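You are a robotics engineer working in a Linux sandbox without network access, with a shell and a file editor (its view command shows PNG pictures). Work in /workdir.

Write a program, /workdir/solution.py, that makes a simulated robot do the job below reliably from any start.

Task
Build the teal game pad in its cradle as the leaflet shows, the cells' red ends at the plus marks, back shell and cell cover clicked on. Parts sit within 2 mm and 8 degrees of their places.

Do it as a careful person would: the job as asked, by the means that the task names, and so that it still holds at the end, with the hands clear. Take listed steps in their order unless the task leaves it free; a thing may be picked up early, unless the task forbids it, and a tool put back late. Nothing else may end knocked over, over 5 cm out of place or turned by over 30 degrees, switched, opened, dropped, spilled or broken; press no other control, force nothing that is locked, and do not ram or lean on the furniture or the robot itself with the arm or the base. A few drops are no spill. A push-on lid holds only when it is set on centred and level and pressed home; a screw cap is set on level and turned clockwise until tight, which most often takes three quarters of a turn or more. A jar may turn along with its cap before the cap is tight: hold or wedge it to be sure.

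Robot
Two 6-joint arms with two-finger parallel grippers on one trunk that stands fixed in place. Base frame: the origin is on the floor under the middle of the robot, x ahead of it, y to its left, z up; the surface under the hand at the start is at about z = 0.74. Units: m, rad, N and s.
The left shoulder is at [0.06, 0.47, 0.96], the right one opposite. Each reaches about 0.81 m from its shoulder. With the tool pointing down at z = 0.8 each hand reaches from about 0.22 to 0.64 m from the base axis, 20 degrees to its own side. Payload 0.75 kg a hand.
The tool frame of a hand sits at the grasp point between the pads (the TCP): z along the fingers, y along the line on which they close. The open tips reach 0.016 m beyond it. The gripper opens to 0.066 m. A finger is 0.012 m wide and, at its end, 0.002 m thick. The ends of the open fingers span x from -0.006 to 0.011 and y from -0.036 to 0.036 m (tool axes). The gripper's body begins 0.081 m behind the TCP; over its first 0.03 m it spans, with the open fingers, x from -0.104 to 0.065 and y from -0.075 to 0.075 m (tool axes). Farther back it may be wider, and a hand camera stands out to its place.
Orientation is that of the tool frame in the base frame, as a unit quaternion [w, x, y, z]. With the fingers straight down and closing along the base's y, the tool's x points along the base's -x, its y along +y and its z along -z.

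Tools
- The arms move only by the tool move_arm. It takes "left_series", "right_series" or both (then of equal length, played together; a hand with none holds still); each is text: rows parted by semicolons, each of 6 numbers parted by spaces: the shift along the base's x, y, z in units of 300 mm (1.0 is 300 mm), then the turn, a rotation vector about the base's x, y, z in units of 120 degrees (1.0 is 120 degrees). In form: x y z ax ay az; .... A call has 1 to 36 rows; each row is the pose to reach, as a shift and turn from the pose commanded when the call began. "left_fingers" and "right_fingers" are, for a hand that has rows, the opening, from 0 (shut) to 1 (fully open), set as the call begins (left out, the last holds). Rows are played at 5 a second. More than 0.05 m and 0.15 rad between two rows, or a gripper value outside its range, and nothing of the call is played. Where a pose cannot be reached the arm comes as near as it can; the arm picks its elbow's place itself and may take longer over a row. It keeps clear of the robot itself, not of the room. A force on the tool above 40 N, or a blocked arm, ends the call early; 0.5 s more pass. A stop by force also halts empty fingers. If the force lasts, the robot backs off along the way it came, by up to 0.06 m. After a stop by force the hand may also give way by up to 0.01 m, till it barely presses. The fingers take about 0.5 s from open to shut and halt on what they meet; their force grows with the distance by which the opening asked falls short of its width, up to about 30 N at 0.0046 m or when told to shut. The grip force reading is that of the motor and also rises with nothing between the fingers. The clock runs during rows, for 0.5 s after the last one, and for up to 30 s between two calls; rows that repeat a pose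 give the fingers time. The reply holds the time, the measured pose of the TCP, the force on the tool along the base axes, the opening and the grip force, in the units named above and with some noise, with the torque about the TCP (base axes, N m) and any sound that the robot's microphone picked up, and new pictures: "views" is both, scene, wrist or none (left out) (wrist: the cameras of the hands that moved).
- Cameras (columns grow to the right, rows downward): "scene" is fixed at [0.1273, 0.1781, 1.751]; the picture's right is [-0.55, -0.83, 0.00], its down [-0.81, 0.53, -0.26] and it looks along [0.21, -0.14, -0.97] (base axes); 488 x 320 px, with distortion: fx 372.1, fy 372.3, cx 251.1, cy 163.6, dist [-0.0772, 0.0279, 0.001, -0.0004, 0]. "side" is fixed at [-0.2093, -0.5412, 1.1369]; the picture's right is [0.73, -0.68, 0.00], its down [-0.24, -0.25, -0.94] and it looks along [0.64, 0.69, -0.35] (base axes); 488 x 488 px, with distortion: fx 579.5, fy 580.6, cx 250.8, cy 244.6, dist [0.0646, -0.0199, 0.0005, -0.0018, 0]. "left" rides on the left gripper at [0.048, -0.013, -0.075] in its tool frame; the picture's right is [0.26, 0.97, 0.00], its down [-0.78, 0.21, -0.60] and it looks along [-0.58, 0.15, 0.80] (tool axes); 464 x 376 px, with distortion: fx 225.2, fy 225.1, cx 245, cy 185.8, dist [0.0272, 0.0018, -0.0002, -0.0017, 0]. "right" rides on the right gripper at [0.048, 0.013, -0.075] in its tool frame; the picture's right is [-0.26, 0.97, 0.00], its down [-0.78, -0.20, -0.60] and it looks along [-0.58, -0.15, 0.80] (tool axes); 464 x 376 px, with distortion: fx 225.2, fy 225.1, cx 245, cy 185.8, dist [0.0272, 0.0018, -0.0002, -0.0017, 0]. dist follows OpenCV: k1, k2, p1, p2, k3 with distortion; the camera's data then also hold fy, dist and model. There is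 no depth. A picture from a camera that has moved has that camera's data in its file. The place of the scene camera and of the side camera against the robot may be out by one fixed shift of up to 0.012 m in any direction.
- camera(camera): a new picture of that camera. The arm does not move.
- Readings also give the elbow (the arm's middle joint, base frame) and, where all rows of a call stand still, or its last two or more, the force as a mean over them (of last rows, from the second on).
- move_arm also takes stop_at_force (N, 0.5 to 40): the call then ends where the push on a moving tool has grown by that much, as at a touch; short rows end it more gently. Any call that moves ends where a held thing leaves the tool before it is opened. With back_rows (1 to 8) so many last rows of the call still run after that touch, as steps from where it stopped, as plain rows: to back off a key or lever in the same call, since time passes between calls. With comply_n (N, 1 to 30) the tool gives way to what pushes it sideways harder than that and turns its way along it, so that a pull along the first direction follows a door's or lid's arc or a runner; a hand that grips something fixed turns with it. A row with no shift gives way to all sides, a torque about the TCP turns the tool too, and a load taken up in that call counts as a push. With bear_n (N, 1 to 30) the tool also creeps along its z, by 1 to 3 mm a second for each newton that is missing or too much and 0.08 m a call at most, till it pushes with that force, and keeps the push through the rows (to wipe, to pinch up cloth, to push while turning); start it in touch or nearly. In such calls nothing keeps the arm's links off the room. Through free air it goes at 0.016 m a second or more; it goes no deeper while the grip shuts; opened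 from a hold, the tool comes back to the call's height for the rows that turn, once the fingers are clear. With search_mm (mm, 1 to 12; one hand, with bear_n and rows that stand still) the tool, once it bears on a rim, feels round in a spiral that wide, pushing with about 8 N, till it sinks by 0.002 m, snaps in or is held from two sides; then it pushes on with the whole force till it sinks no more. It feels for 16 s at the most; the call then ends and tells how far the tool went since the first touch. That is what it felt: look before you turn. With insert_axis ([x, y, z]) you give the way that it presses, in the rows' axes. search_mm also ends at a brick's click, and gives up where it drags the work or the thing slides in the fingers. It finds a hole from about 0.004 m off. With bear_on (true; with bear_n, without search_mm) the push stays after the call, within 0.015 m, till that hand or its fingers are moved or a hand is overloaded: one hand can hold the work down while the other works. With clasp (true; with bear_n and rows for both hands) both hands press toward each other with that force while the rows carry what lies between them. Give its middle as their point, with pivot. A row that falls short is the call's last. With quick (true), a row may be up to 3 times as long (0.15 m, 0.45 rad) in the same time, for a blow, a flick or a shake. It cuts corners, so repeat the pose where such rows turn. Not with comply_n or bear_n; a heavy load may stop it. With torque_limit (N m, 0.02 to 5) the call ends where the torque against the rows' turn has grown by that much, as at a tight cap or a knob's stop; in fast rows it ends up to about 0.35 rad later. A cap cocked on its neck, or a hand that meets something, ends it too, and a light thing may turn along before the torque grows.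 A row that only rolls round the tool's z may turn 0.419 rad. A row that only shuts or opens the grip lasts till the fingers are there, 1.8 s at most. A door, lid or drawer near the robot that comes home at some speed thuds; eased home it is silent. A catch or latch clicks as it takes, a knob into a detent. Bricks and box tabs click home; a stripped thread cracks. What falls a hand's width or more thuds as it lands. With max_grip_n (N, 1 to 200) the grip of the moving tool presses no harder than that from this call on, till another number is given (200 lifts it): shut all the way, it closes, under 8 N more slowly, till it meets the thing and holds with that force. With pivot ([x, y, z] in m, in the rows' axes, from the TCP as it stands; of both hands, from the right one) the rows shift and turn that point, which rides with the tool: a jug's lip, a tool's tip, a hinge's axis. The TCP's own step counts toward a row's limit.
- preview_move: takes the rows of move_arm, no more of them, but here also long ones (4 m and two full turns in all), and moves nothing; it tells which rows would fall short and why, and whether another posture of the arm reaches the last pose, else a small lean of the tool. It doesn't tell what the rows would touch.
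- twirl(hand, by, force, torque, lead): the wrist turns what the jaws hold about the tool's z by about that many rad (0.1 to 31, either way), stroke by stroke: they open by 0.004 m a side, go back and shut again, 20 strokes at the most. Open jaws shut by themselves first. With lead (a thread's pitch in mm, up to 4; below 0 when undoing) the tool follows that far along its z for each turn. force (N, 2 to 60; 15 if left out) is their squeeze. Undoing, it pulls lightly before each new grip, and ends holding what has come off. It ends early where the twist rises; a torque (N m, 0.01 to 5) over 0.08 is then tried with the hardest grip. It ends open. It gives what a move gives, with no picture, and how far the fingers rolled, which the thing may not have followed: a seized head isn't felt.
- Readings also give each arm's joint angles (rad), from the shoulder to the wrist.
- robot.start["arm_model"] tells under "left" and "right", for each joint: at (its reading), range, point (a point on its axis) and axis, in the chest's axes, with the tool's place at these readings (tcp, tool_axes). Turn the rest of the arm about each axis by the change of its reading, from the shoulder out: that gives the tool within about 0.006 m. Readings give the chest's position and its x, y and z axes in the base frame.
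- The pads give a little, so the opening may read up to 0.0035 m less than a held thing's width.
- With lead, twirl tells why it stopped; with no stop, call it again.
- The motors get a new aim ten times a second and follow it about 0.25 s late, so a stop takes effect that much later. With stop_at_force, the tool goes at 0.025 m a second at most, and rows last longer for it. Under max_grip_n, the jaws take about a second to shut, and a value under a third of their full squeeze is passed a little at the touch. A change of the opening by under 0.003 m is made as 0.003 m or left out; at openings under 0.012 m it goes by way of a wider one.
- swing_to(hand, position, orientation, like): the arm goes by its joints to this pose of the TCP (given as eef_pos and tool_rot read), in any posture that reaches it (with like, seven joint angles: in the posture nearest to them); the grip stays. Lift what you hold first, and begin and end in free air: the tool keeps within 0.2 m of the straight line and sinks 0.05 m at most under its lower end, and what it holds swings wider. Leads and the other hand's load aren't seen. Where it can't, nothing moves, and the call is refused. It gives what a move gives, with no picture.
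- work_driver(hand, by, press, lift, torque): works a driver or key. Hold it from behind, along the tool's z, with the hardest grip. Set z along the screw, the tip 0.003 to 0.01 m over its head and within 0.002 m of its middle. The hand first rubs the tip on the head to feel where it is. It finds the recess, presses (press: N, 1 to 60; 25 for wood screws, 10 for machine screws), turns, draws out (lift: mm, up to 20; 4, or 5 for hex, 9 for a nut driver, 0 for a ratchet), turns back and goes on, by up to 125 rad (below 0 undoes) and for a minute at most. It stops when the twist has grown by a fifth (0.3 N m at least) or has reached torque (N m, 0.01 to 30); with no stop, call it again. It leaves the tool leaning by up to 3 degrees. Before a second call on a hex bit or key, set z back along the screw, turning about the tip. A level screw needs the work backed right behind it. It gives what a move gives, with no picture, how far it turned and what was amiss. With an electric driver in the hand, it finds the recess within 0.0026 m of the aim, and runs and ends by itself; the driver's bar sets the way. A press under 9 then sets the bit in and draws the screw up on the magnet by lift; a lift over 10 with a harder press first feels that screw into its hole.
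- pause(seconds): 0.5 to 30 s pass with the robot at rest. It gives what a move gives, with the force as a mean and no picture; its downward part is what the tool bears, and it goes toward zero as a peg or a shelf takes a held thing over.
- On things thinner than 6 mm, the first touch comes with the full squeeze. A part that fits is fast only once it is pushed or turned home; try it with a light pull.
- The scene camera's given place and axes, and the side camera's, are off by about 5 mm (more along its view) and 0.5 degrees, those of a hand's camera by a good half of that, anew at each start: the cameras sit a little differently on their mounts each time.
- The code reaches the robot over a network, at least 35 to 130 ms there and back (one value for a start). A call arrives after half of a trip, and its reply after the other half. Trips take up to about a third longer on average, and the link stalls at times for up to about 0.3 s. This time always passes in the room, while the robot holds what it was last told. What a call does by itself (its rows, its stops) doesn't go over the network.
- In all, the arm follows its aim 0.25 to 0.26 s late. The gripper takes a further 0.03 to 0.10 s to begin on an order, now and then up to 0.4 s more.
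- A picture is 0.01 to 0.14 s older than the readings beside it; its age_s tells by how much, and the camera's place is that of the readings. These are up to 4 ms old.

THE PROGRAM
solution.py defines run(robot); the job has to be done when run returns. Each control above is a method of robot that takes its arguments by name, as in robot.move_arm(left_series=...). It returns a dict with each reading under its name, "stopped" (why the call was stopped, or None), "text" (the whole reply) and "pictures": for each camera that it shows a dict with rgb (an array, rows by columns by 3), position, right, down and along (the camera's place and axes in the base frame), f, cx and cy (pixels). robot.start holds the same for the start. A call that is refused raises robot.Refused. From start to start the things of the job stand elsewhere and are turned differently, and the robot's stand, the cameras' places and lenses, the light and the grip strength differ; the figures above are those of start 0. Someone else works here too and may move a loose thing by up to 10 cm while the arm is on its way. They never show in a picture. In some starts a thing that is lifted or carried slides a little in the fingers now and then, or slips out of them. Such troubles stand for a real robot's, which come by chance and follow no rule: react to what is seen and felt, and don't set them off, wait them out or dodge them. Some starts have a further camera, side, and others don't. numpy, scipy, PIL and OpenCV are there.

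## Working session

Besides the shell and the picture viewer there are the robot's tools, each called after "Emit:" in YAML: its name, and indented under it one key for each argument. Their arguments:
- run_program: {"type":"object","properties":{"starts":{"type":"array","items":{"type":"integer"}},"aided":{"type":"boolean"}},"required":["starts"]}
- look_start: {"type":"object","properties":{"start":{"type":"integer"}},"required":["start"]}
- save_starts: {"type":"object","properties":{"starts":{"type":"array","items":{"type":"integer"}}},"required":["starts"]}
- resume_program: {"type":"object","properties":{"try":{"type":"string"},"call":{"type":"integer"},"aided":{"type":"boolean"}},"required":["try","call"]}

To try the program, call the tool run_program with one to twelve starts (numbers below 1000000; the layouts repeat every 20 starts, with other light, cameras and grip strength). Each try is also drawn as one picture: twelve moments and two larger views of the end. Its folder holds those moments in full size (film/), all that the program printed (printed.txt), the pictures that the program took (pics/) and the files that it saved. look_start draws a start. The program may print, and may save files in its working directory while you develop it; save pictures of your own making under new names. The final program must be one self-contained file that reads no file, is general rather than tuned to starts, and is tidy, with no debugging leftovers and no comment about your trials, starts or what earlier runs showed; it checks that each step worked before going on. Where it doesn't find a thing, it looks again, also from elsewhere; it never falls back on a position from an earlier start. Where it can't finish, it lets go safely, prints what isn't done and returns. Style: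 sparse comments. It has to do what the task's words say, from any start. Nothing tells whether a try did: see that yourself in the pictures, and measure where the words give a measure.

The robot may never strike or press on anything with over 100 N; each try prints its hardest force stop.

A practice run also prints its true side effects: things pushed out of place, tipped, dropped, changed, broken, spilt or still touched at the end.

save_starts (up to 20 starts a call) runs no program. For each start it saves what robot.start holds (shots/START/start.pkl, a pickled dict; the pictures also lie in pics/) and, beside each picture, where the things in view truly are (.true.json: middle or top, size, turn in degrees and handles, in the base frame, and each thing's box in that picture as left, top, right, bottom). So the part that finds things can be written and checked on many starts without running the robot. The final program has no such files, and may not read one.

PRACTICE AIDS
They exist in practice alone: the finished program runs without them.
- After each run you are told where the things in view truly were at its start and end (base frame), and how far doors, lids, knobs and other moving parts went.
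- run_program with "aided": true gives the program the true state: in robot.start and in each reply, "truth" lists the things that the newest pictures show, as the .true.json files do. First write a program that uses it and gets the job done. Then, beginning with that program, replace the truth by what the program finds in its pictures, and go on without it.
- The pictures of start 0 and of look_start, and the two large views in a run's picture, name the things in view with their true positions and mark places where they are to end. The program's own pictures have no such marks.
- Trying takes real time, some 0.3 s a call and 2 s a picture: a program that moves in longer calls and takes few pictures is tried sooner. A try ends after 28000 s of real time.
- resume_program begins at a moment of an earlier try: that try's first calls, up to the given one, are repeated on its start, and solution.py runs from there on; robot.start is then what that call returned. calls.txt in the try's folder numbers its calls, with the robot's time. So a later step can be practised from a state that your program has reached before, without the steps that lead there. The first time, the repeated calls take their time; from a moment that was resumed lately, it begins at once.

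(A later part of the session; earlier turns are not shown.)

```bash
cd /workdir; for s in 20 26 29; do echo == $s; grep -E "calib|shell|back|STEP|PUSH|DONE|FAIL|LOST|stopped|SEARCH|gap" runs/010_start$s/trace.txt | cut -c1-170 | head -60; done
```

```text
== 20
[9] shell left 0.7 0.67 449
[10] shell left 0.7 0.71 440
[12] shell left 0.69 0.73 590
[13] shell left 0.67 0.71 578
[14] shell left 0.71 0.72 569
[15] shell left 0.68 0.7 561
[21] stopped None ['row 1 (row 1: the arm is stretched; short by 0.033 m and 0.0 rad)']
[25] shell right 0.73 0.67 449
[26] shell right 0.75 0.55 422
[28] shell right 0.7 0.69 599
[29] shell right 0.76 0.67 593
[30] shell right 0.74 0.74 469
[31] calib [422.67 144.15 754.26] -90.5 [array([ 20.86,  -4.51,  31.26, -24.41, -47.16, -31.61]), array([-2.58, -9.81,  5.35,  9.77, 18.88, 24.25])]
[31] back 0.75 [535.25 111.03 741.5 ] -100.0
[31] STEP pink key left 7.46 30.02
[35]   gap 0.0 10.9 0.5
[36] PICK FAILED
[37] STEP orange key left 3.48 17.99
[41]   gap 9.7 10.9 18.5
[48] PUSH orange key 0 [1.25 0.8  7.74]
[49] PUSH more [1.45 1.54 5.05]
[53] PUSH orange key 1 [0.87 2.74 4.96]
[56] PUSH orange key 2 [0.39 1.42 4.97]
[59] PUSH orange key 3 [0.79 1.11 4.75]
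[64] SEARCH [-8.37  7.14  4.25] clock: 198.0
left_finger_gap: 0.0099
[66] DONE orange key 0.56 [-5.25  7.    4.2   0.63 -0.64 -0.06]
[66] STEP purple key left 0.6 4.77
[72]   gap 9.7 10.9 19.3
[78] PUSH purple key 0 [1.17 1.59 5.01]
[79] PUSH more [2.69 3.48 4.84]
[84] PUSH purple key 1 [2.47 1.74 4.82]
[89] PUSH purple key 2 [0.86 1.61 1.55]
[94] PUSH purple key 3 [1.36 1.06 1.74]
[99] SEARCH [-4.3  10.04  1.69] clock: 280.9
left_finger_gap: 0.0097
[101] DONE purple key 0.52 [-4.37 12.37  1.7   0.87 -0.34  0.11]
[101] STEP white key left 4.61 17.2
[108]   gap 0.0 10.9 7.6
[109] PICK FAILED
[110] STEP menu key left 2.51 6.73
[114]   gap 6.1 7.35 25.5
[117] stopped stopped in row 15 (left hand): the force on the tool passed its limit at 44 N (the readings are from after the stop); the commanded pose is now the measured
[118] stopped stopped in row 21 (left hand): the force on the tool passed its limit at 48 N (the readings are from after the stop); the commanded pose is now the measured
[120] stopped stopped in row 22 (left hand): the force on the tool passed its limit at 42 N (the readings are from after the stop); the commanded pose is now the measured
== 26
[9] shell left 0.67 0.6 548
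[10] shell left 0.72 0.76 470
[12] shell left 0.67 0.72 536
[13] shell left 0.74 0.76 400
[14] shell left 0.73 0.73 561
[15] shell left 0.75 0.73 408
[21] stopped None ['row 1 (row 1: the arm is stretched; short by 0.004 m and 0.0 rad)']
[25] shell right 0.71 0.65 426
[26] shell right 0.74 0.69 433
[28] shell right 0.72 0.76 551
[29] shell right 0.74 0.7 587
[30] shell right 0.74 0.75 597
[31] shell right 0.74 0.75 525
[32] calib [377.96  -4.89 754.01] -89.67 [array([-15.57,  -1.15, -15.53,  29.18,  28.15,  31.93]), array([-27.97,  -1.66,  10.06,  78.86, -24.75,  -4.08])]
[32] back 0.81 [497.36 -35.67 741.5 ] -80.0
[32] STEP pink key left 1.52 0.05
[33] stopped None ["row 12 (row 12: the arm would meet the robot's body; short by 0.036 m and 0.105 rad)"]
[34] stopped None ["row 5 (row 5: the arm would meet the robot's body; short by 0.005 m and 0.0 rad)"]
[35] stopped None ["row 1 (row 1: the arm would meet the robot's body; short by 0.011 m and 0.017 rad)"]
[36] stopped None ["row 1 (row 1: the arm would meet the robot's body; short by 0.01 m and 0.017 rad)"]
[37] stopped None ["row 1 (row 1: the arm would meet the robot's body; short by 0.01 m and 0.017 rad)"]
[38]   gap 0.0 10.9 15.1
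[39] PICK FAILED
[40] STEP orange key right 2.71 12.04
[47]   gap 9.6 10.9 20.3
[53] PUSH orange key 0 [0.42 0.01 0.71]
[55] DONE orange key 0.71 [ 0.29  0.1   0.98  1.15 -0.67 -0.02]
[55] STEP purple key left 0.83 0.14
[62]   gap 9.7 10.9 19.2
[69] PUSH purple key 0 [1.39 1.44 8.29]
[70] PUSH more [3.34 2.61 7.53]
[75] PUSH purple key 1 [2.04 1.22 6.39]
[80] PUSH purple key 2 [3.21 2.79 6.34]
[85] PUSH purple key 3 [-0.26 -2.72  0.68]
[87] DONE purple key 0.6 [-0.14  0.01  0.53 -0.95  0.59 -0.13]
[87] STEP white key right 1.55 12.56
[93]   gap 9.7 10.9 18.7
[95] stopped stopped in row 25 (right hand): the held thing left the tool; the commanded pose is now the measured one []
[95] LOST
[95] STEP menu key left inf 0.53
[95] STEP menu key right 0.99 5.61
[101]   gap 6.1 7.35 23.2
[108] PUSH menu key 0 [2.24 0.17 2.37]
[109] PUSH more [2.   0.47 2.66]
[114] PUSH menu key 1 [2.08 3.87 3.35]
[119] PUSH menu key 2 [-0.54  3.1   3.43]
[124] PUSH menu key 3 [-0.73  1.48  3.77]
[129] stopped stopped in row 3 (right hand): it sank and bears again, or is held from two sides; the commanded pose is now the measured one []
[129] SEARCH [ 1.78 -3.09 -5.05] clock: 340.5
left_finger_gap: 0.0147
[131] DONE menu key 0.75 [ 2.52 -2.32 -4.7   0.49  2.34  0.17]
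[131] STEP cross key right 3.72 8.2
[139]   gap 22.8 25.6 18.8
[146] PUSH cross key 0 [-2.06  1.54 -0.97]
[148] DONE cross key 0.25 [-3.2   2.17 -1.27  0.04 -1.29 -0.33]
[148] STEP motor right 5.91 9.16
[152]   gap 12.7 13.6 17.8
[159] PUSH motor 0 [-0.36  5.71 -5.07]
[161] DONE motor 0.8 [-0.32  5.48 -5.83 -0.28 -0.01 -0.11]
[161] STEP motor right 2.55 4.91
== 29
[9] shell left 0.74 0.6 589
[10] shell left 0.73 0.74 447
[12] shell left 0.72 0.69 503
[13] shell left 0.74 0.73 418
[14] shell left 0.75 0.73 586
[15] shell left 0.75 0.73 410
[21] stopped None ['row 1 (row 1: the arm is stretched; short by 0.017 m and 0.0 rad)']
[25] shell right 0.73 0.72 414
[26] shell right 0.75 0.71 420
[28] shell right 0.69 0.75 431
[29] shell right 0.42 0.65 423
[30] shell right 0.72 0.77 478
[31] shell right 0.72 0.77 556
[32] calib [428.16  95.72 754.32] -89.05 [array([-21.44,  -2.26,   1.35,  40.51,   1.8 , -32.57]), array([ 12.51,   5.34,   8.57, -15.05, -57.56,  -5.99])]
[32] back 0.71 [575.58  53.12 741.5 ] -85.0
[32] STEP pink key left 5.33 24.01
[33] PICK FAILED
[34] STEP orange key left 0.55 6.04
[41]   gap 9.5 10.9 18.0
[46] PUSH orange key 0 [0.91 1.73 1.11]
[48] DONE orange key 0.67 [-0.06  0.17  0.86  0.5  -0.29 -0.2 ]
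[48] STEP purple key left 1.14 12.07
[52]   gap 9.5 10.9 19.8
[59] PUSH purple key 0 [-0.02 -0.1   0.15]
[61] DONE purple key 0.63 [-0.15 -0.57 -0.2  -0.02  0.67 -0.34]
[61] STEP white key left 0.59 5.89
[65]   gap 9.5 10.9 19.0
[70] PUSH white key 0 [-0.    0.03  0.92]
[72] DONE white key 0.82 [-0.15 -0.02  1.52  0.08 -0.13  0.07]
[72] STEP menu key right 10.53 36.33
[77]   gap 0.0 7.35 0.1
[78] PICK FAILED
[79] STEP menu key right 5.7 24.33
[83]   gap 0.0 7.35 4.9
[84] PICK FAILED
[85] STEP cross key right 4.07 18.29
[89]   gap 24.5 25.6 19.1
[96] PUSH cross key 0 [-0.22  0.17 -0.27]
[98] DONE cross key 0.75 [-0.08 -0.59 -3.81  0.15  0.2  -0.35]
[98] STEP motor left 0.13 5.73
[105]   gap 12.6 13.6 19.5
[112] PUSH motor 0 [7.81 4.8  7.57]
[113] PUSH more [7.05 3.81 3.44]
[118] PUSH motor 1 [4.35 6.41 4.85]
[123] PUSH motor 2 [2.62 3.79 2.16]
[128] PUSH motor 3 [1.85 4.01 1.7 ]
[133] SEARCH [1.76 5.61 1.26] clock: 377.5
left_finger_gap: 0.0129
[135] DONE motor 0.36 [ 0.23  5.46  1.15 -1.66 -2.17 -1.24]
[135] STEP motor left 2.21 22.58
[141]   gap 12.9 13.6 17.8
[145] stopped None ['row 1 (row 1: joint 2 at its end (1 is at the shoulder); short by 0.012 m and 0.017 rad)']
```

```bash
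cd /workdir && ls -la . src dev && wc -l src/*.py
```

```text
.:
total 108
drwxr-xr-x  9 agent agent  4096 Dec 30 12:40 .
drwxr-xr-x 22 root  root   4096 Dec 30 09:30 ..
-rwxr-xr-x  1 agent agent   130 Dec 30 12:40 build.sh
drwxr-xr-x  2 agent agent  4096 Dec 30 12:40 dev
-rw-r--r--  1 agent agent   887 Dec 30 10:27 mont.py
drwxr-xr-x  2 agent agent  4096 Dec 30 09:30 pics
drwxr-xr-x 29 agent agent  4096 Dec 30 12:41 runs
drwxr-xr-x 22 agent agent  4096 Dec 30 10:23 shots
-rw-r--r--  1 agent agent 56696 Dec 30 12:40 solution.py
drwxr-xr-x  2 agent agent  4096 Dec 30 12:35 src
drwxr-xr-x  3 agent agent  4096 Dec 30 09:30 start0
drwxr-xr-x  2 agent agent  4096 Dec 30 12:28 tmp
-rw-r--r--  1 agent agent   293 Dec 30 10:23 up.py

dev:
total 176
drwxr-xr-x 2 agent agent 4096 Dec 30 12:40 .
drwxr-xr-x 9 agent agent 4096 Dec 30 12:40 ..
-rw-r--r-- 1 agent agent  334 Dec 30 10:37 data.py
-rw-r--r-- 1 agent agent 2057 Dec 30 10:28 e1.py
-rw-r--r-- 1 agent agent  973 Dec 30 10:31 e2.py
-rw-r--r-- 1 agent agent 1221 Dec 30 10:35 e3.py
-rw-r--r-- 1 agent agent 3936 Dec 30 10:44 e4.py
-rw-r--r-- 1 agent agent 2800 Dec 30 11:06 e5.py
-rw-r--r-- 1 agent agent 5586 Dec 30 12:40 eng.py
-rw-r--r-- 1 agent agent 3157 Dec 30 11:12 fingerfit.py
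-rw-r--r-- 1 agent agent 1718 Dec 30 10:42 kin.py
-rw-r--r-- 1 agent agent 4615 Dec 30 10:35 lib0.py
-rw-r--r-- 1 agent agent 3828 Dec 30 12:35 models.py
-rw-r--r-- 1 agent agent 1276 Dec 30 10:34 ortho.py
-rw-r--r-- 1 agent agent 1065 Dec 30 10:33 plot.py
-rw-r--r-- 1 agent agent 1655 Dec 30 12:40 rec.py
-rw-r--r-- 1 agent agent 3055 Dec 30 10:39 shellfit.py
-rw-r--r-- 1 agent agent  662 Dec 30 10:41 t1.py
-rw-r--r-- 1 agent agent  276 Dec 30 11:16 t10.py
-rw-r--r-- 1 agent agent  608 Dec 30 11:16 t11.py
-rw-r--r-- 1 agent agent 1929 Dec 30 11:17 t12.py
-rw-r--r-- 1 agent agent 2919 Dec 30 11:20 t13.py
-rw-r--r-- 1 agent agent  173 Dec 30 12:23 t14.py
-rw-r--r-- 1 agent agent 1140 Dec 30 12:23 t15.py
-rw-r--r-- 1 agent agent  396 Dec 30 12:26 t16.py
-rw-r--r-- 1 agent agent 2021 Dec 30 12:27 t17.py
-rw-r--r-- 1 agent agent 1204 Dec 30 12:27 t18.py
-rw-r--r-- 1 agent agent  629 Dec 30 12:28 t19.py
-rw-r--r-- 1 agent agent  963 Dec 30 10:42 t2.py
-rw-r--r-- 1 agent agent 1634 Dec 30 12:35 t20.py
-rw-r--r-- 1 agent agent  854 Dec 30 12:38 t21.py
-rw-r--r-- 1 agent agent  384 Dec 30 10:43 t3.py
-rw-r--r-- 1 agent agent  532 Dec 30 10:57 t4.py
-rw-r--r-- 1 agent agent 1024 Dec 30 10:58 t5.py
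-rw-r--r-- 1 agent agent 2124 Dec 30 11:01 t6.py
-rw-r--r-- 1 agent agent  807 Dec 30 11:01 t7.py
-rw-r--r-- 1 agent agent 1400 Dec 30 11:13 t8.py
-rw-r--r-- 1 agent agent 2148 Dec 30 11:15 t9.py
-rw-r--r-- 1 agent agent  689 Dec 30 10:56 v8.py
-rw-r--r-- 1 agent agent 8828 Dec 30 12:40 x1.py

src:
total 72
drwxr-xr-x 2 agent agent 4096 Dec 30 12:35 .
drwxr-xr-x 9 agent agent 4096 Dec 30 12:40 ..
-rw-r--r-- 1 agent agent 8436 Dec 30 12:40 a_geometry.py
-rw-r--r-- 1 agent agent 9568 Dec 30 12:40 b_arm.py
-rw-r--r-- 1 agent agent 9531 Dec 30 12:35 c_vision.py
-rw-r--r-- 1 agent agent 4135 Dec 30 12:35 d_fingers.py
-rw-r--r-- 1 agent agent 7684 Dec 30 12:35 e_parts.py
-rw-r--r-- 1 agent agent 2417 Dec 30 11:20 f_calibration.py
-rw-r--r-- 1 agent agent 4442 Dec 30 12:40 g_planning.py
  213 src/a_geometry.py
  204 src/b_arm.py
  192 src/c_vision.py
   80 src/d_fingers.py
  142 src/e_parts.py
   46 src/f_calibration.py
   99 src/g_planning.py
  976 total
```

```bash
cd /workdir && cat src/a_geometry.py src/b_arm.py
```

```text
"""Builds the teal game pad in its cradle. Lengths are in mm, poses are 4x4 matrices."""
import itertools
from dataclasses import dataclass, field
from functools import cached_property

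import cv2
import numpy as np
from scipy.spatial import cKDTree
from scipy.spatial.transform import Rotation

X, Y, Z = np.eye(3)
TABLE = 740.0


# ---------------------------------------------------------------- geometry

def unit(v):
    v = np.asarray(v, float)
    return v / np.maximum(np.linalg.norm(v, axis=-1, keepdims=True), 1e-12)


def spin(vector):
    return cv2.Rodrigues(np.asarray(vector, float))[0]


def spin_of(matrix):
    return Rotation.from_matrix(matrix[:3, :3]).as_rotvec()


def pose(at=(0, 0, 0), turn=None):
    T = np.eye(4)
    T[:3, 3] = at
    if turn is not None:
        T[:3, :3] = turn
    return T


def turned(axis, degrees, at=(0, 0, 0)):
    return pose(at, spin(np.asarray(axis, float) * np.radians(degrees)))


def inverse(T):
    return pose(-T[:3, :3].T @ T[:3, 3], T[:3, :3].T)


def carry(T, points):
    return np.asarray(points, float) @ T[:3, :3].T + T[:3, 3]


def carry_all(poses, points):
    return points @ np.swapaxes(poses[:, :3, :3], 1, 2) + poses[:, None, :3, 3]


def lifted(T, height):
    T = T.copy()
    T[..., 2, 3] += height
    return T


def nudged(T, step):
    """T shifted by step[:3] and turned about its own origin by step[3:], in the outer frame's axes."""
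    return pose(T[:3, 3] + step[:3], spin(step[3:]) @ T[:3, :3])


def shifted(T, shift):
    return pose(T[:3, 3] + shift, T[:3, :3])


def difference(A, B):
    """The step that nudges B onto A."""
    return np.r_[A[:3, 3] - B[:3, 3], spin_of(A[:3, :3] @ B[:3, :3].T)]


def angle(a, b):
    return np.degrees(np.arccos(np.clip(unit(a) @ unit(b), -1, 1)))


def heading(T):
    return np.degrees(np.arctan2(T[1, 0], T[0, 0]))


def disc(diameter, x=0.0, y=0.0):
    a = np.linspace(0, 2 * np.pi, 32, endpoint=False)
    return np.c_[np.cos(a), np.sin(a)] * diameter / 2 + (x, y)


def rect(length, width, x=0.0, y=0.0, corner=0.0):
    signs = np.array([(1, 1), (-1, 1), (-1, -1), (1, -1)])
    centres = signs * (length / 2 - corner, width / 2 - corner) + (x, y)
    if not corner:
        return centres
    a = np.radians(np.arange(4)[:, None] * 90 + np.linspace(0, 90, 7))
    return (centres[:, None] + corner * np.stack([np.cos(a), np.sin(a)], -1)).reshape(-1, 2)


def plus(length, width, x=0.0, y=0.0):
    arm = np.array([(length, -width), (length, width), (width, width)]) / 2
    return np.vstack([arm @ spin(Z * k * np.pi / 2)[:2, :2].T for k in range(4)]) + (x, y)


@dataclass
class Prism:
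    outline: np.ndarray
    low: float
    high: float
    colour: str
    holes: tuple = ()
    drawn: str = 'all'


class Shape:
    """A rigid thing as a stack of prisms: its solid, its edges and points on its skin."""
    CELL = 0.2

    def __init__(self, *prisms, spacing=1.0):
        self.prisms, self.spacing = prisms, spacing
        flat = np.vstack([p.outline for p in prisms])
        self.levels = np.unique([(p.low, p.high) for p in prisms])
        self.low = np.r_[flat.min(0), self.levels[0]]
        self.high = np.r_[flat.max(0), self.levels[-1]]
        self.middle = (self.low + self.high) / 2
        self.radius = np.linalg.norm(self.high - self.middle)
        self._fill()
        self._trace()

    def _fill(self):
        size = np.ceil((self.high - self.low)[:2] / self.CELL).astype(int) + 5
        self.grid = np.zeros((len(self.levels) + 1, size[1], size[0]), np.uint8)
        for index, p in enumerate(self.prisms, 1):
            mask = np.zeros(self.grid.shape[1:], np.uint8)
            for ring, value in [(p.outline, 1)] + [(hole, 0) for hole in p.holes]:
                corners = ((ring - self.low[:2]) / self.CELL + 2) * 16
                cv2.fillPoly(mask, [np.round(corners).astype(np.int32)], value, shift=4)
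            first, last = np.searchsorted(self.levels, (p.low, p.high)) + 1
            self.grid[first:last, mask > 0] = index

    def inside(self, points):
        """The number of the prism at each point, or 0."""
        cell = (points[..., :2] - self.low[:2]) / self.CELL + 2.5
        column = np.clip(cell[..., 0].astype(int), 0, self.grid.shape[2] - 1)
        row = np.clip(cell[..., 1].astype(int), 0, self.grid.shape[1] - 1)
        return self.grid[np.searchsorted(self.levels, points[..., 2]), row, column]

    def _along(self, a, b):
        n = max(1, round(np.linalg.norm(b - a) / self.spacing))
        return a + (b - a) * ((np.arange(n) + 0.5) / n)[:, None]

    def _trace(self):
        rows = []

        def add(a, b, first, second, smooth):
            points = self._along(a, b)
            rows.append(np.c_[points, np.tile(np.r_[unit(b - a), first, second, smooth], (len(points), 1))])

        for p in self.prisms:
            for ring in [p.outline] + [hole[::-1] for hole in p.holes] if p.drawn != 'none' else []:
                after = np.roll(ring, -1, 0)
                outward = np.cross(unit(np.c_[after - ring, np.zeros(len(ring))]), Z)
                for a, b, out, before in zip(ring, after, outward, np.roll(outward, 1, 0)):
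                    add(np.r_[a, p.high], np.r_[b, p.high], Z, out, False)
                    if p.drawn == 'all':
                        add(np.r_[a, p.low], np.r_[b, p.low], -Z, out, False)
                    if p.drawn == 'all' and p.high - p.low > 1.7:
                        add(np.r_[a, p.low], np.r_[a, p.high], before, out, before @ out > 0.9)
        rows = np.vstack(rows)
        points, first, second, smooth = rows[:, :3], rows[:, 6:9], rows[:, 9:12], rows[:, 12] > 0
        sides = np.stack([a * first + b * second for a in (1, -1) for b in (1, -1)])
        around = self.inside(points + 0.4 * sides)
        filled = (around > 0).sum(0)
        colours = np.array([''] + [p.colour for p in self.prisms])[around]
        painted = (filled == 2) & np.any([(colours[k] != colours[3]) & (around[k] > 0) for k in range(3)], 0)
        self.kept = np.where(smooth, around[0] == 0, (filled % 2 == 1) | painted)
        free = unit(np.where(smooth[:, None], sides[0], (sides * (around == 0)[..., None]).sum(0)))
        self.all_points = points
        self.points, self.tangents, self.first, self.second, self.smooth, self.free = (
            a[self.kept] for a in (points, rows[:, 3:6], first, second, smooth, free))

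    @cached_property
    def skin(self):
        """Points about a millimetre apart on the surface, their normals and the numbers of their prisms."""
        counts = np.ceil((self.high - self.low) / 0.9).astype(int)
        lines = [np.linspace(a + 0.15, b - 0.15, n + 1) for a, b, n in zip(self.low, self.high, counts)]
        lattice = np.stack(np.meshgrid(*lines, indexing='ij'), -1)
        number = self.inside(lattice)
        empty = np.pad(number == 0, 1, constant_values=True)
        sides = [(sign * np.eye(3)[k], np.roll(empty, -sign, k)[1:-1, 1:-1, 1:-1]) for k in range(3) for sign in (1, -1)]
        outer = (number > 0) & np.any([free for _, free in sides], 0)
        return lattice[outer], unit(sum(np.outer(free[outer], way) for way, free in sides)), number[outer]

    @cached_property
    def corners(self):
        return np.array([(*xy, z) for p in self.prisms for xy in p.outline for z in (p.low, p.high)])

    def hides(self, points, eye):
        """Which points the solid hides from the eye, all in the shape's frame."""
        way = unit(eye - points)
        way = np.where(abs(way) < 1e-9, 1e-9, way)
        spans = (np.stack([self.low, self.high])[:, None] - points) / way
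        near, far = np.maximum(spans.min(0).max(1), 0), spans.max(0).min(1)
        hidden = np.zeros(len(points), bool)
        k = np.flatnonzero(far > near)
        if len(k):
            steps = int(np.clip((far - near)[k].max() / 0.6, 2, 70))
            t = near[k, None] + (far - near)[k, None] * np.linspace(0, 1, steps) ** 1.3
            hidden[k] = self.inside(points[k, None] + way[k, None] * t[..., None]).any(1)
        return hidden

    def facing(self, eye):
        """Indices of the edge points that can be seen from the eye."""
        way = eye - self.points
        contour = ((way * self.first).sum(1) > 0) != ((way * self.second).sum(1) > 0)
        k = np.flatnonzero((contour | ~self.smooth) & (abs((unit(way) * self.tangents).sum(1)) < 0.95))
        return k[~self.hides(self.points[k] + 0.45 * self.free[k], eye)]


# ---------------------------------------------------------------- arms

UPPER_ARM, ELBOW_BEND, FOREARM, HAND = np.hypot(300, 60), np.arctan2(60, 300), 300.0, 199.8
LOWEST = np.array([-3.0, -1.5, 0.58, -2.9, 0.2, -3.05])
HIGHEST = np.array([3.0, 1.2, 2.9, 2.9, 2.15, 3.05])
FULL_GAP = 66.0
SAFE_HEIGHT = 803.0
DRIFT_STEP = np.repeat([3, 0.015], 3)
DOWN = np.diag([-1.0, 1.0, -1.0])


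def about(axis, angles):
    return Rotation.from_rotvec(np.multiply.outer(np.ravel(angles), axis)).as_matrix().reshape(np.shape(angles) + (3, 3))


def aimed(at, yaw=0.0, lean=0.0):
    """A tool pose with the fingers down, leaning away from the camera's side, turned about the vertical."""
    return pose(at, spin(Z * np.radians(yaw)) @ spin(-Y * np.radians(lean)) @ DOWN)


class Arm:
    """One arm: its kinematics with their calibration, and moves that allow for sag and friction."""

    def __init__(self, robot, side):
        self.robot, self.side = robot, side
        self.sign = -1 if side == 'left' else 1
        self.shoulder = np.array([60.0, -470.0 * self.sign, 960.0])
        along = unit([-0.577, -0.1528 * self.sign, 0.8024])
        right = unit(np.cross(along, Z))
        self.nominal_mount = pose((48.2, 12.7 * self.sign, -74.7), np.c_[right, np.cross(along, right), along])
        self.mount = self.nominal_mount.copy()
        self.errors = np.zeros(6)
        self.encoder_bias = np.zeros(6)
        self.drift = np.zeros(6)
        self.opening = FULL_GAP
        self.load = self.hold = None
        self.note(robot.start)
        self.lose_aim()

    def forward(self, q):
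        q = np.moveaxis(np.asarray(q, float), -1, 0)
        base = about(Z, self.sign * q[0])
        forearm = base @ about(Y, q[1] + q[2])
        R = forearm @ about(Z, self.sign * q[3]) @ about(Y, q[4]) @ about(Z, self.sign * q[5])
        T = np.zeros(R.shape[:-2] + (4, 4))
        T[..., :3, :3], T[..., 3, 3] = R, 1
        T[..., :3, 3] = self.shoulder + base @ about(Y, q[1]) @ (60, 0, 300) + FOREARM * forearm[..., 2] + HAND * R[..., 2]
        return T

    def backward(self, T):
        wrist = T[..., :3, 3] - HAND * T[..., :3, 2] - self.shoulder
        yaw = np.arctan2(wrist[..., 1], wrist[..., 0])
        cosine = ((wrist ** 2).sum(-1) - UPPER_ARM ** 2 - FOREARM ** 2) / (2 * UPPER_ARM * FOREARM)
        elbow = np.arccos(np.clip(cosine, -1, 1))
        upper = (np.arctan2(np.hypot(wrist[..., 0], wrist[..., 1]), wrist[..., 2])
                 - np.arctan2(FOREARM * np.sin(elbow), UPPER_ARM + FOREARM * np.cos(elbow)))
        M = np.swapaxes(about(Z, yaw) @ about(Y, upper + elbow), -1, -2) @ T[..., :3, :3]
        return np.stack([self.sign * yaw, upper - ELBOW_BEND, elbow + ELBOW_BEND,
                         self.sign * np.arctan2(M[..., 1, 2], M[..., 0, 2]), np.arccos(np.clip(M[..., 2, 2], -1, 1)),
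                         self.sign * np.arctan2(M[..., 2, 1], -M[..., 2, 0])], -1)

    def tool_at(self, q):
        return self.forward(q + self.errors)

    def joints_for(self, T):
        return self.backward(T) - self.errors

    @property
    def tool(self):
        return self.tool_at(self.q)

    @staticmethod
    def play(q):
        """How far the joints sag behind their aim, and the half width of their friction bands."""
        forearm = np.sin(q[1] + q[2])
        lever = 0.6 * np.sin(q[1] + ELBOW_BEND) + 0.3 * forearm
        return (np.array([0, 7.2 + 26.7 * lever, 10.4 * forearm - 3.7, 0, 1, 0]) / 1000,
                np.array([2.5, 10.5 + 14.5 * lever, 7.3, 3, 3.8, 2.5]) / 1000)

    def note(self, reply):
        self.reply = reply
        self.gap = 1000 * reply[self.side + '_finger_gap']
        self.force = np.array(reply[self.side + '_force'])
        encoders = np.delete(reply[self.side + '_joint angles'], 2)
        shot = (reply.get('pictures') or {}).get(self.side)
        self.picture = Picture(shot) if shot else None
        if shot:
            self.q = self.backward(self.picture.read @ inverse(self.nominal_mount))
            self.encoder_bias += 0.3 * (self.q - encoders - self.encoder_bias)
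            self.picture.q, self.picture.gap, self.picture.arm = self.q, self.gap, self
            self.picture.pose = self.tool @ self.mount
            mask_fingers(self.picture, self.mount, self.gap)
        else:
            self.q = encoders + self.encoder_bias
        return self.picture

    def swing(self, q):
        """Goes by the joints; this also makes the commanded pose known."""
        T = nudged(self.forward(q), -self.drift)
        turn = Rotation.from_matrix(T[:3, :3]).as_quat(scalar_first=True)
        self.note(self.robot.swing_to(hand=self.side, position=list(T[:3, 3] / 1000), orientation=list(turn),
                                      like=list(np.insert(q, 2, 0))))
        self.aim, self.astray = np.array(q), False

    def lose_aim(self):
        self.aim, self.astray = self.q - self.play(self.q)[0], True

    def leads(self, path):
        """The aims that bring the joints along the path."""
        sag, band = self.play(self.q)
        lead, before, aims = np.clip(self.aim + sag - self.q, -band, band), self.q, []
        for q in path:
            sag, band = self.play(q)
            lead = np.clip(lead + 10 * (q - before), -band, band)
            aims.append(q - sag + lead)
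            before = q
        return aims

    def play_rows(self, aims, opening=None, look=False, **options):
        """Plays joint aims as rows, with more rows between those that lie too far apart."""
        rows, before = [], self.aim
        for aim in aims:
            for n in itertools.count(1):
                steps = before + np.outer(np.arange(n + 1) / n, aim - before)
                poses = self.forward(steps)
                if all((np.linalg.norm(difference(B, A).reshape(2, 3), axis=1) < (48, 0.147)).all()
                       for A, B in zip(poses, poses[1:])):
                    break
            rows += zip(steps[1:], poses[1:])
            before = aim
        if opening is not None:
            self.opening = float(np.clip(opening, 0, FULL_GAP))
            options[self.side + '_fingers'] = self.opening / FULL_GAP
        while rows:
            batch, rows = rows[:36], rows[36:]
            start = self.forward(self.aim)
            scale = np.repeat([300, np.radians(120)], 3)
            options[self.side + '_series'] = ';'.join(
                ' '.join(f'{x:.7f}' for x in difference(T, start) / scale) for _, T in batch)
            self.note(self.robot.move_arm(views='wrist' if look and not rows else 'none', **options))
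            self.aim = batch[-1][0]
            if self.reply['stopped'] or any('out of reach' in key for key in self.reply):
                trace('stopped', self.reply['stopped'], [v for k, v in self.reply.items() if 'of reach' in k])  # dev
                self.lose_aim()
                return False
        return True

    def follow(self, path, rest=1, free=True, **options):
        """Moves along a path of joint angles; in free air it learns from where the arm ends up."""
        aims = self.leads(path)
        done = self.play_rows(aims + aims[-1:] * rest, **options)
        record(self, path, free)  # dev
        if done and free:
            change = np.clip(0.7 * difference(self.forward(self.q), self.forward(path[-1])), -DRIFT_STEP, DRIFT_STEP)
            self.drift += change
            self.aim = self.aim + self.joint_step(self.aim, change)
        return done

    def stay(self, rows=1, **options):
        return self.play_rows([self.aim] * rows, **options)

    def joint_step(self, q, change):
        here = self.forward(q)
        by_joint = np.array([difference(T, here) for T in self.forward(q + 1e-5 * np.eye(6))]).T * 1e5
        return np.linalg.solve(by_joint, change)

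    def line(self, T, step=12.0, start=None):
        """Joints along a straight way to T."""
        start = self.tool if start is None else start
        way = difference(T, start)
        n = int(max(np.linalg.norm(way[:3]) / step, np.linalg.norm(way[3:]) / 0.1)) + 1
        return list(self.joints_for(np.array([nudged(start, way * (k + 1) / n) for k in range(n)])))

    def arc(self, q, start):
        """Joints along the way to q in joint space."""
        way = difference(self.tool_at(q), self.tool_at(start))
        n = int(max(np.linalg.norm(way[:3]) / 36, abs(q - start).max() / 0.125, np.linalg.norm(way[3:]) / 0.125)) + 1
        return [start + (q - start) * (k + 1) / n for k in range(n)]

    def go(self, T, step=6.0, **options):
        return self.follow(self.line(T, step), **options)

    def headroom(self, T):
        """How far the hand and its load would be above the safe height."""
        points = [BODY, on_fingers(finger_section(TIP[2]), FULL_GAP).reshape(-1, 3)]
        if self.load:
            points.append(carry(self.hold, self.load.kind.shape.corners))
        return carry(T, np.vstack(points))[:, 2].min() - SAFE_HEIGHT

    def travel(self, T, **options):
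        """Up, across and down to T."""
        up, over = (lifted(U, max(0, -self.headroom(U))) for U in (self.tool, T))
        if self.astray:
            self.go(lifted(up, 25), 15, free=False)
            self.swing(np.clip(self.aim, LOWEST, HIGHEST))
            up = self.tool
        path = self.line(up, 15)
        for q in self.arc(self.joints_for(over), path[-1]):
            U = self.tool_at(q)
            q[1] += min(0, self.headroom(U)) / np.linalg.norm(U[:2, 3] - self.shoulder[:2])
            path.append(q)
        return self.follow(path + self.line(T, 12, over), **options)
```

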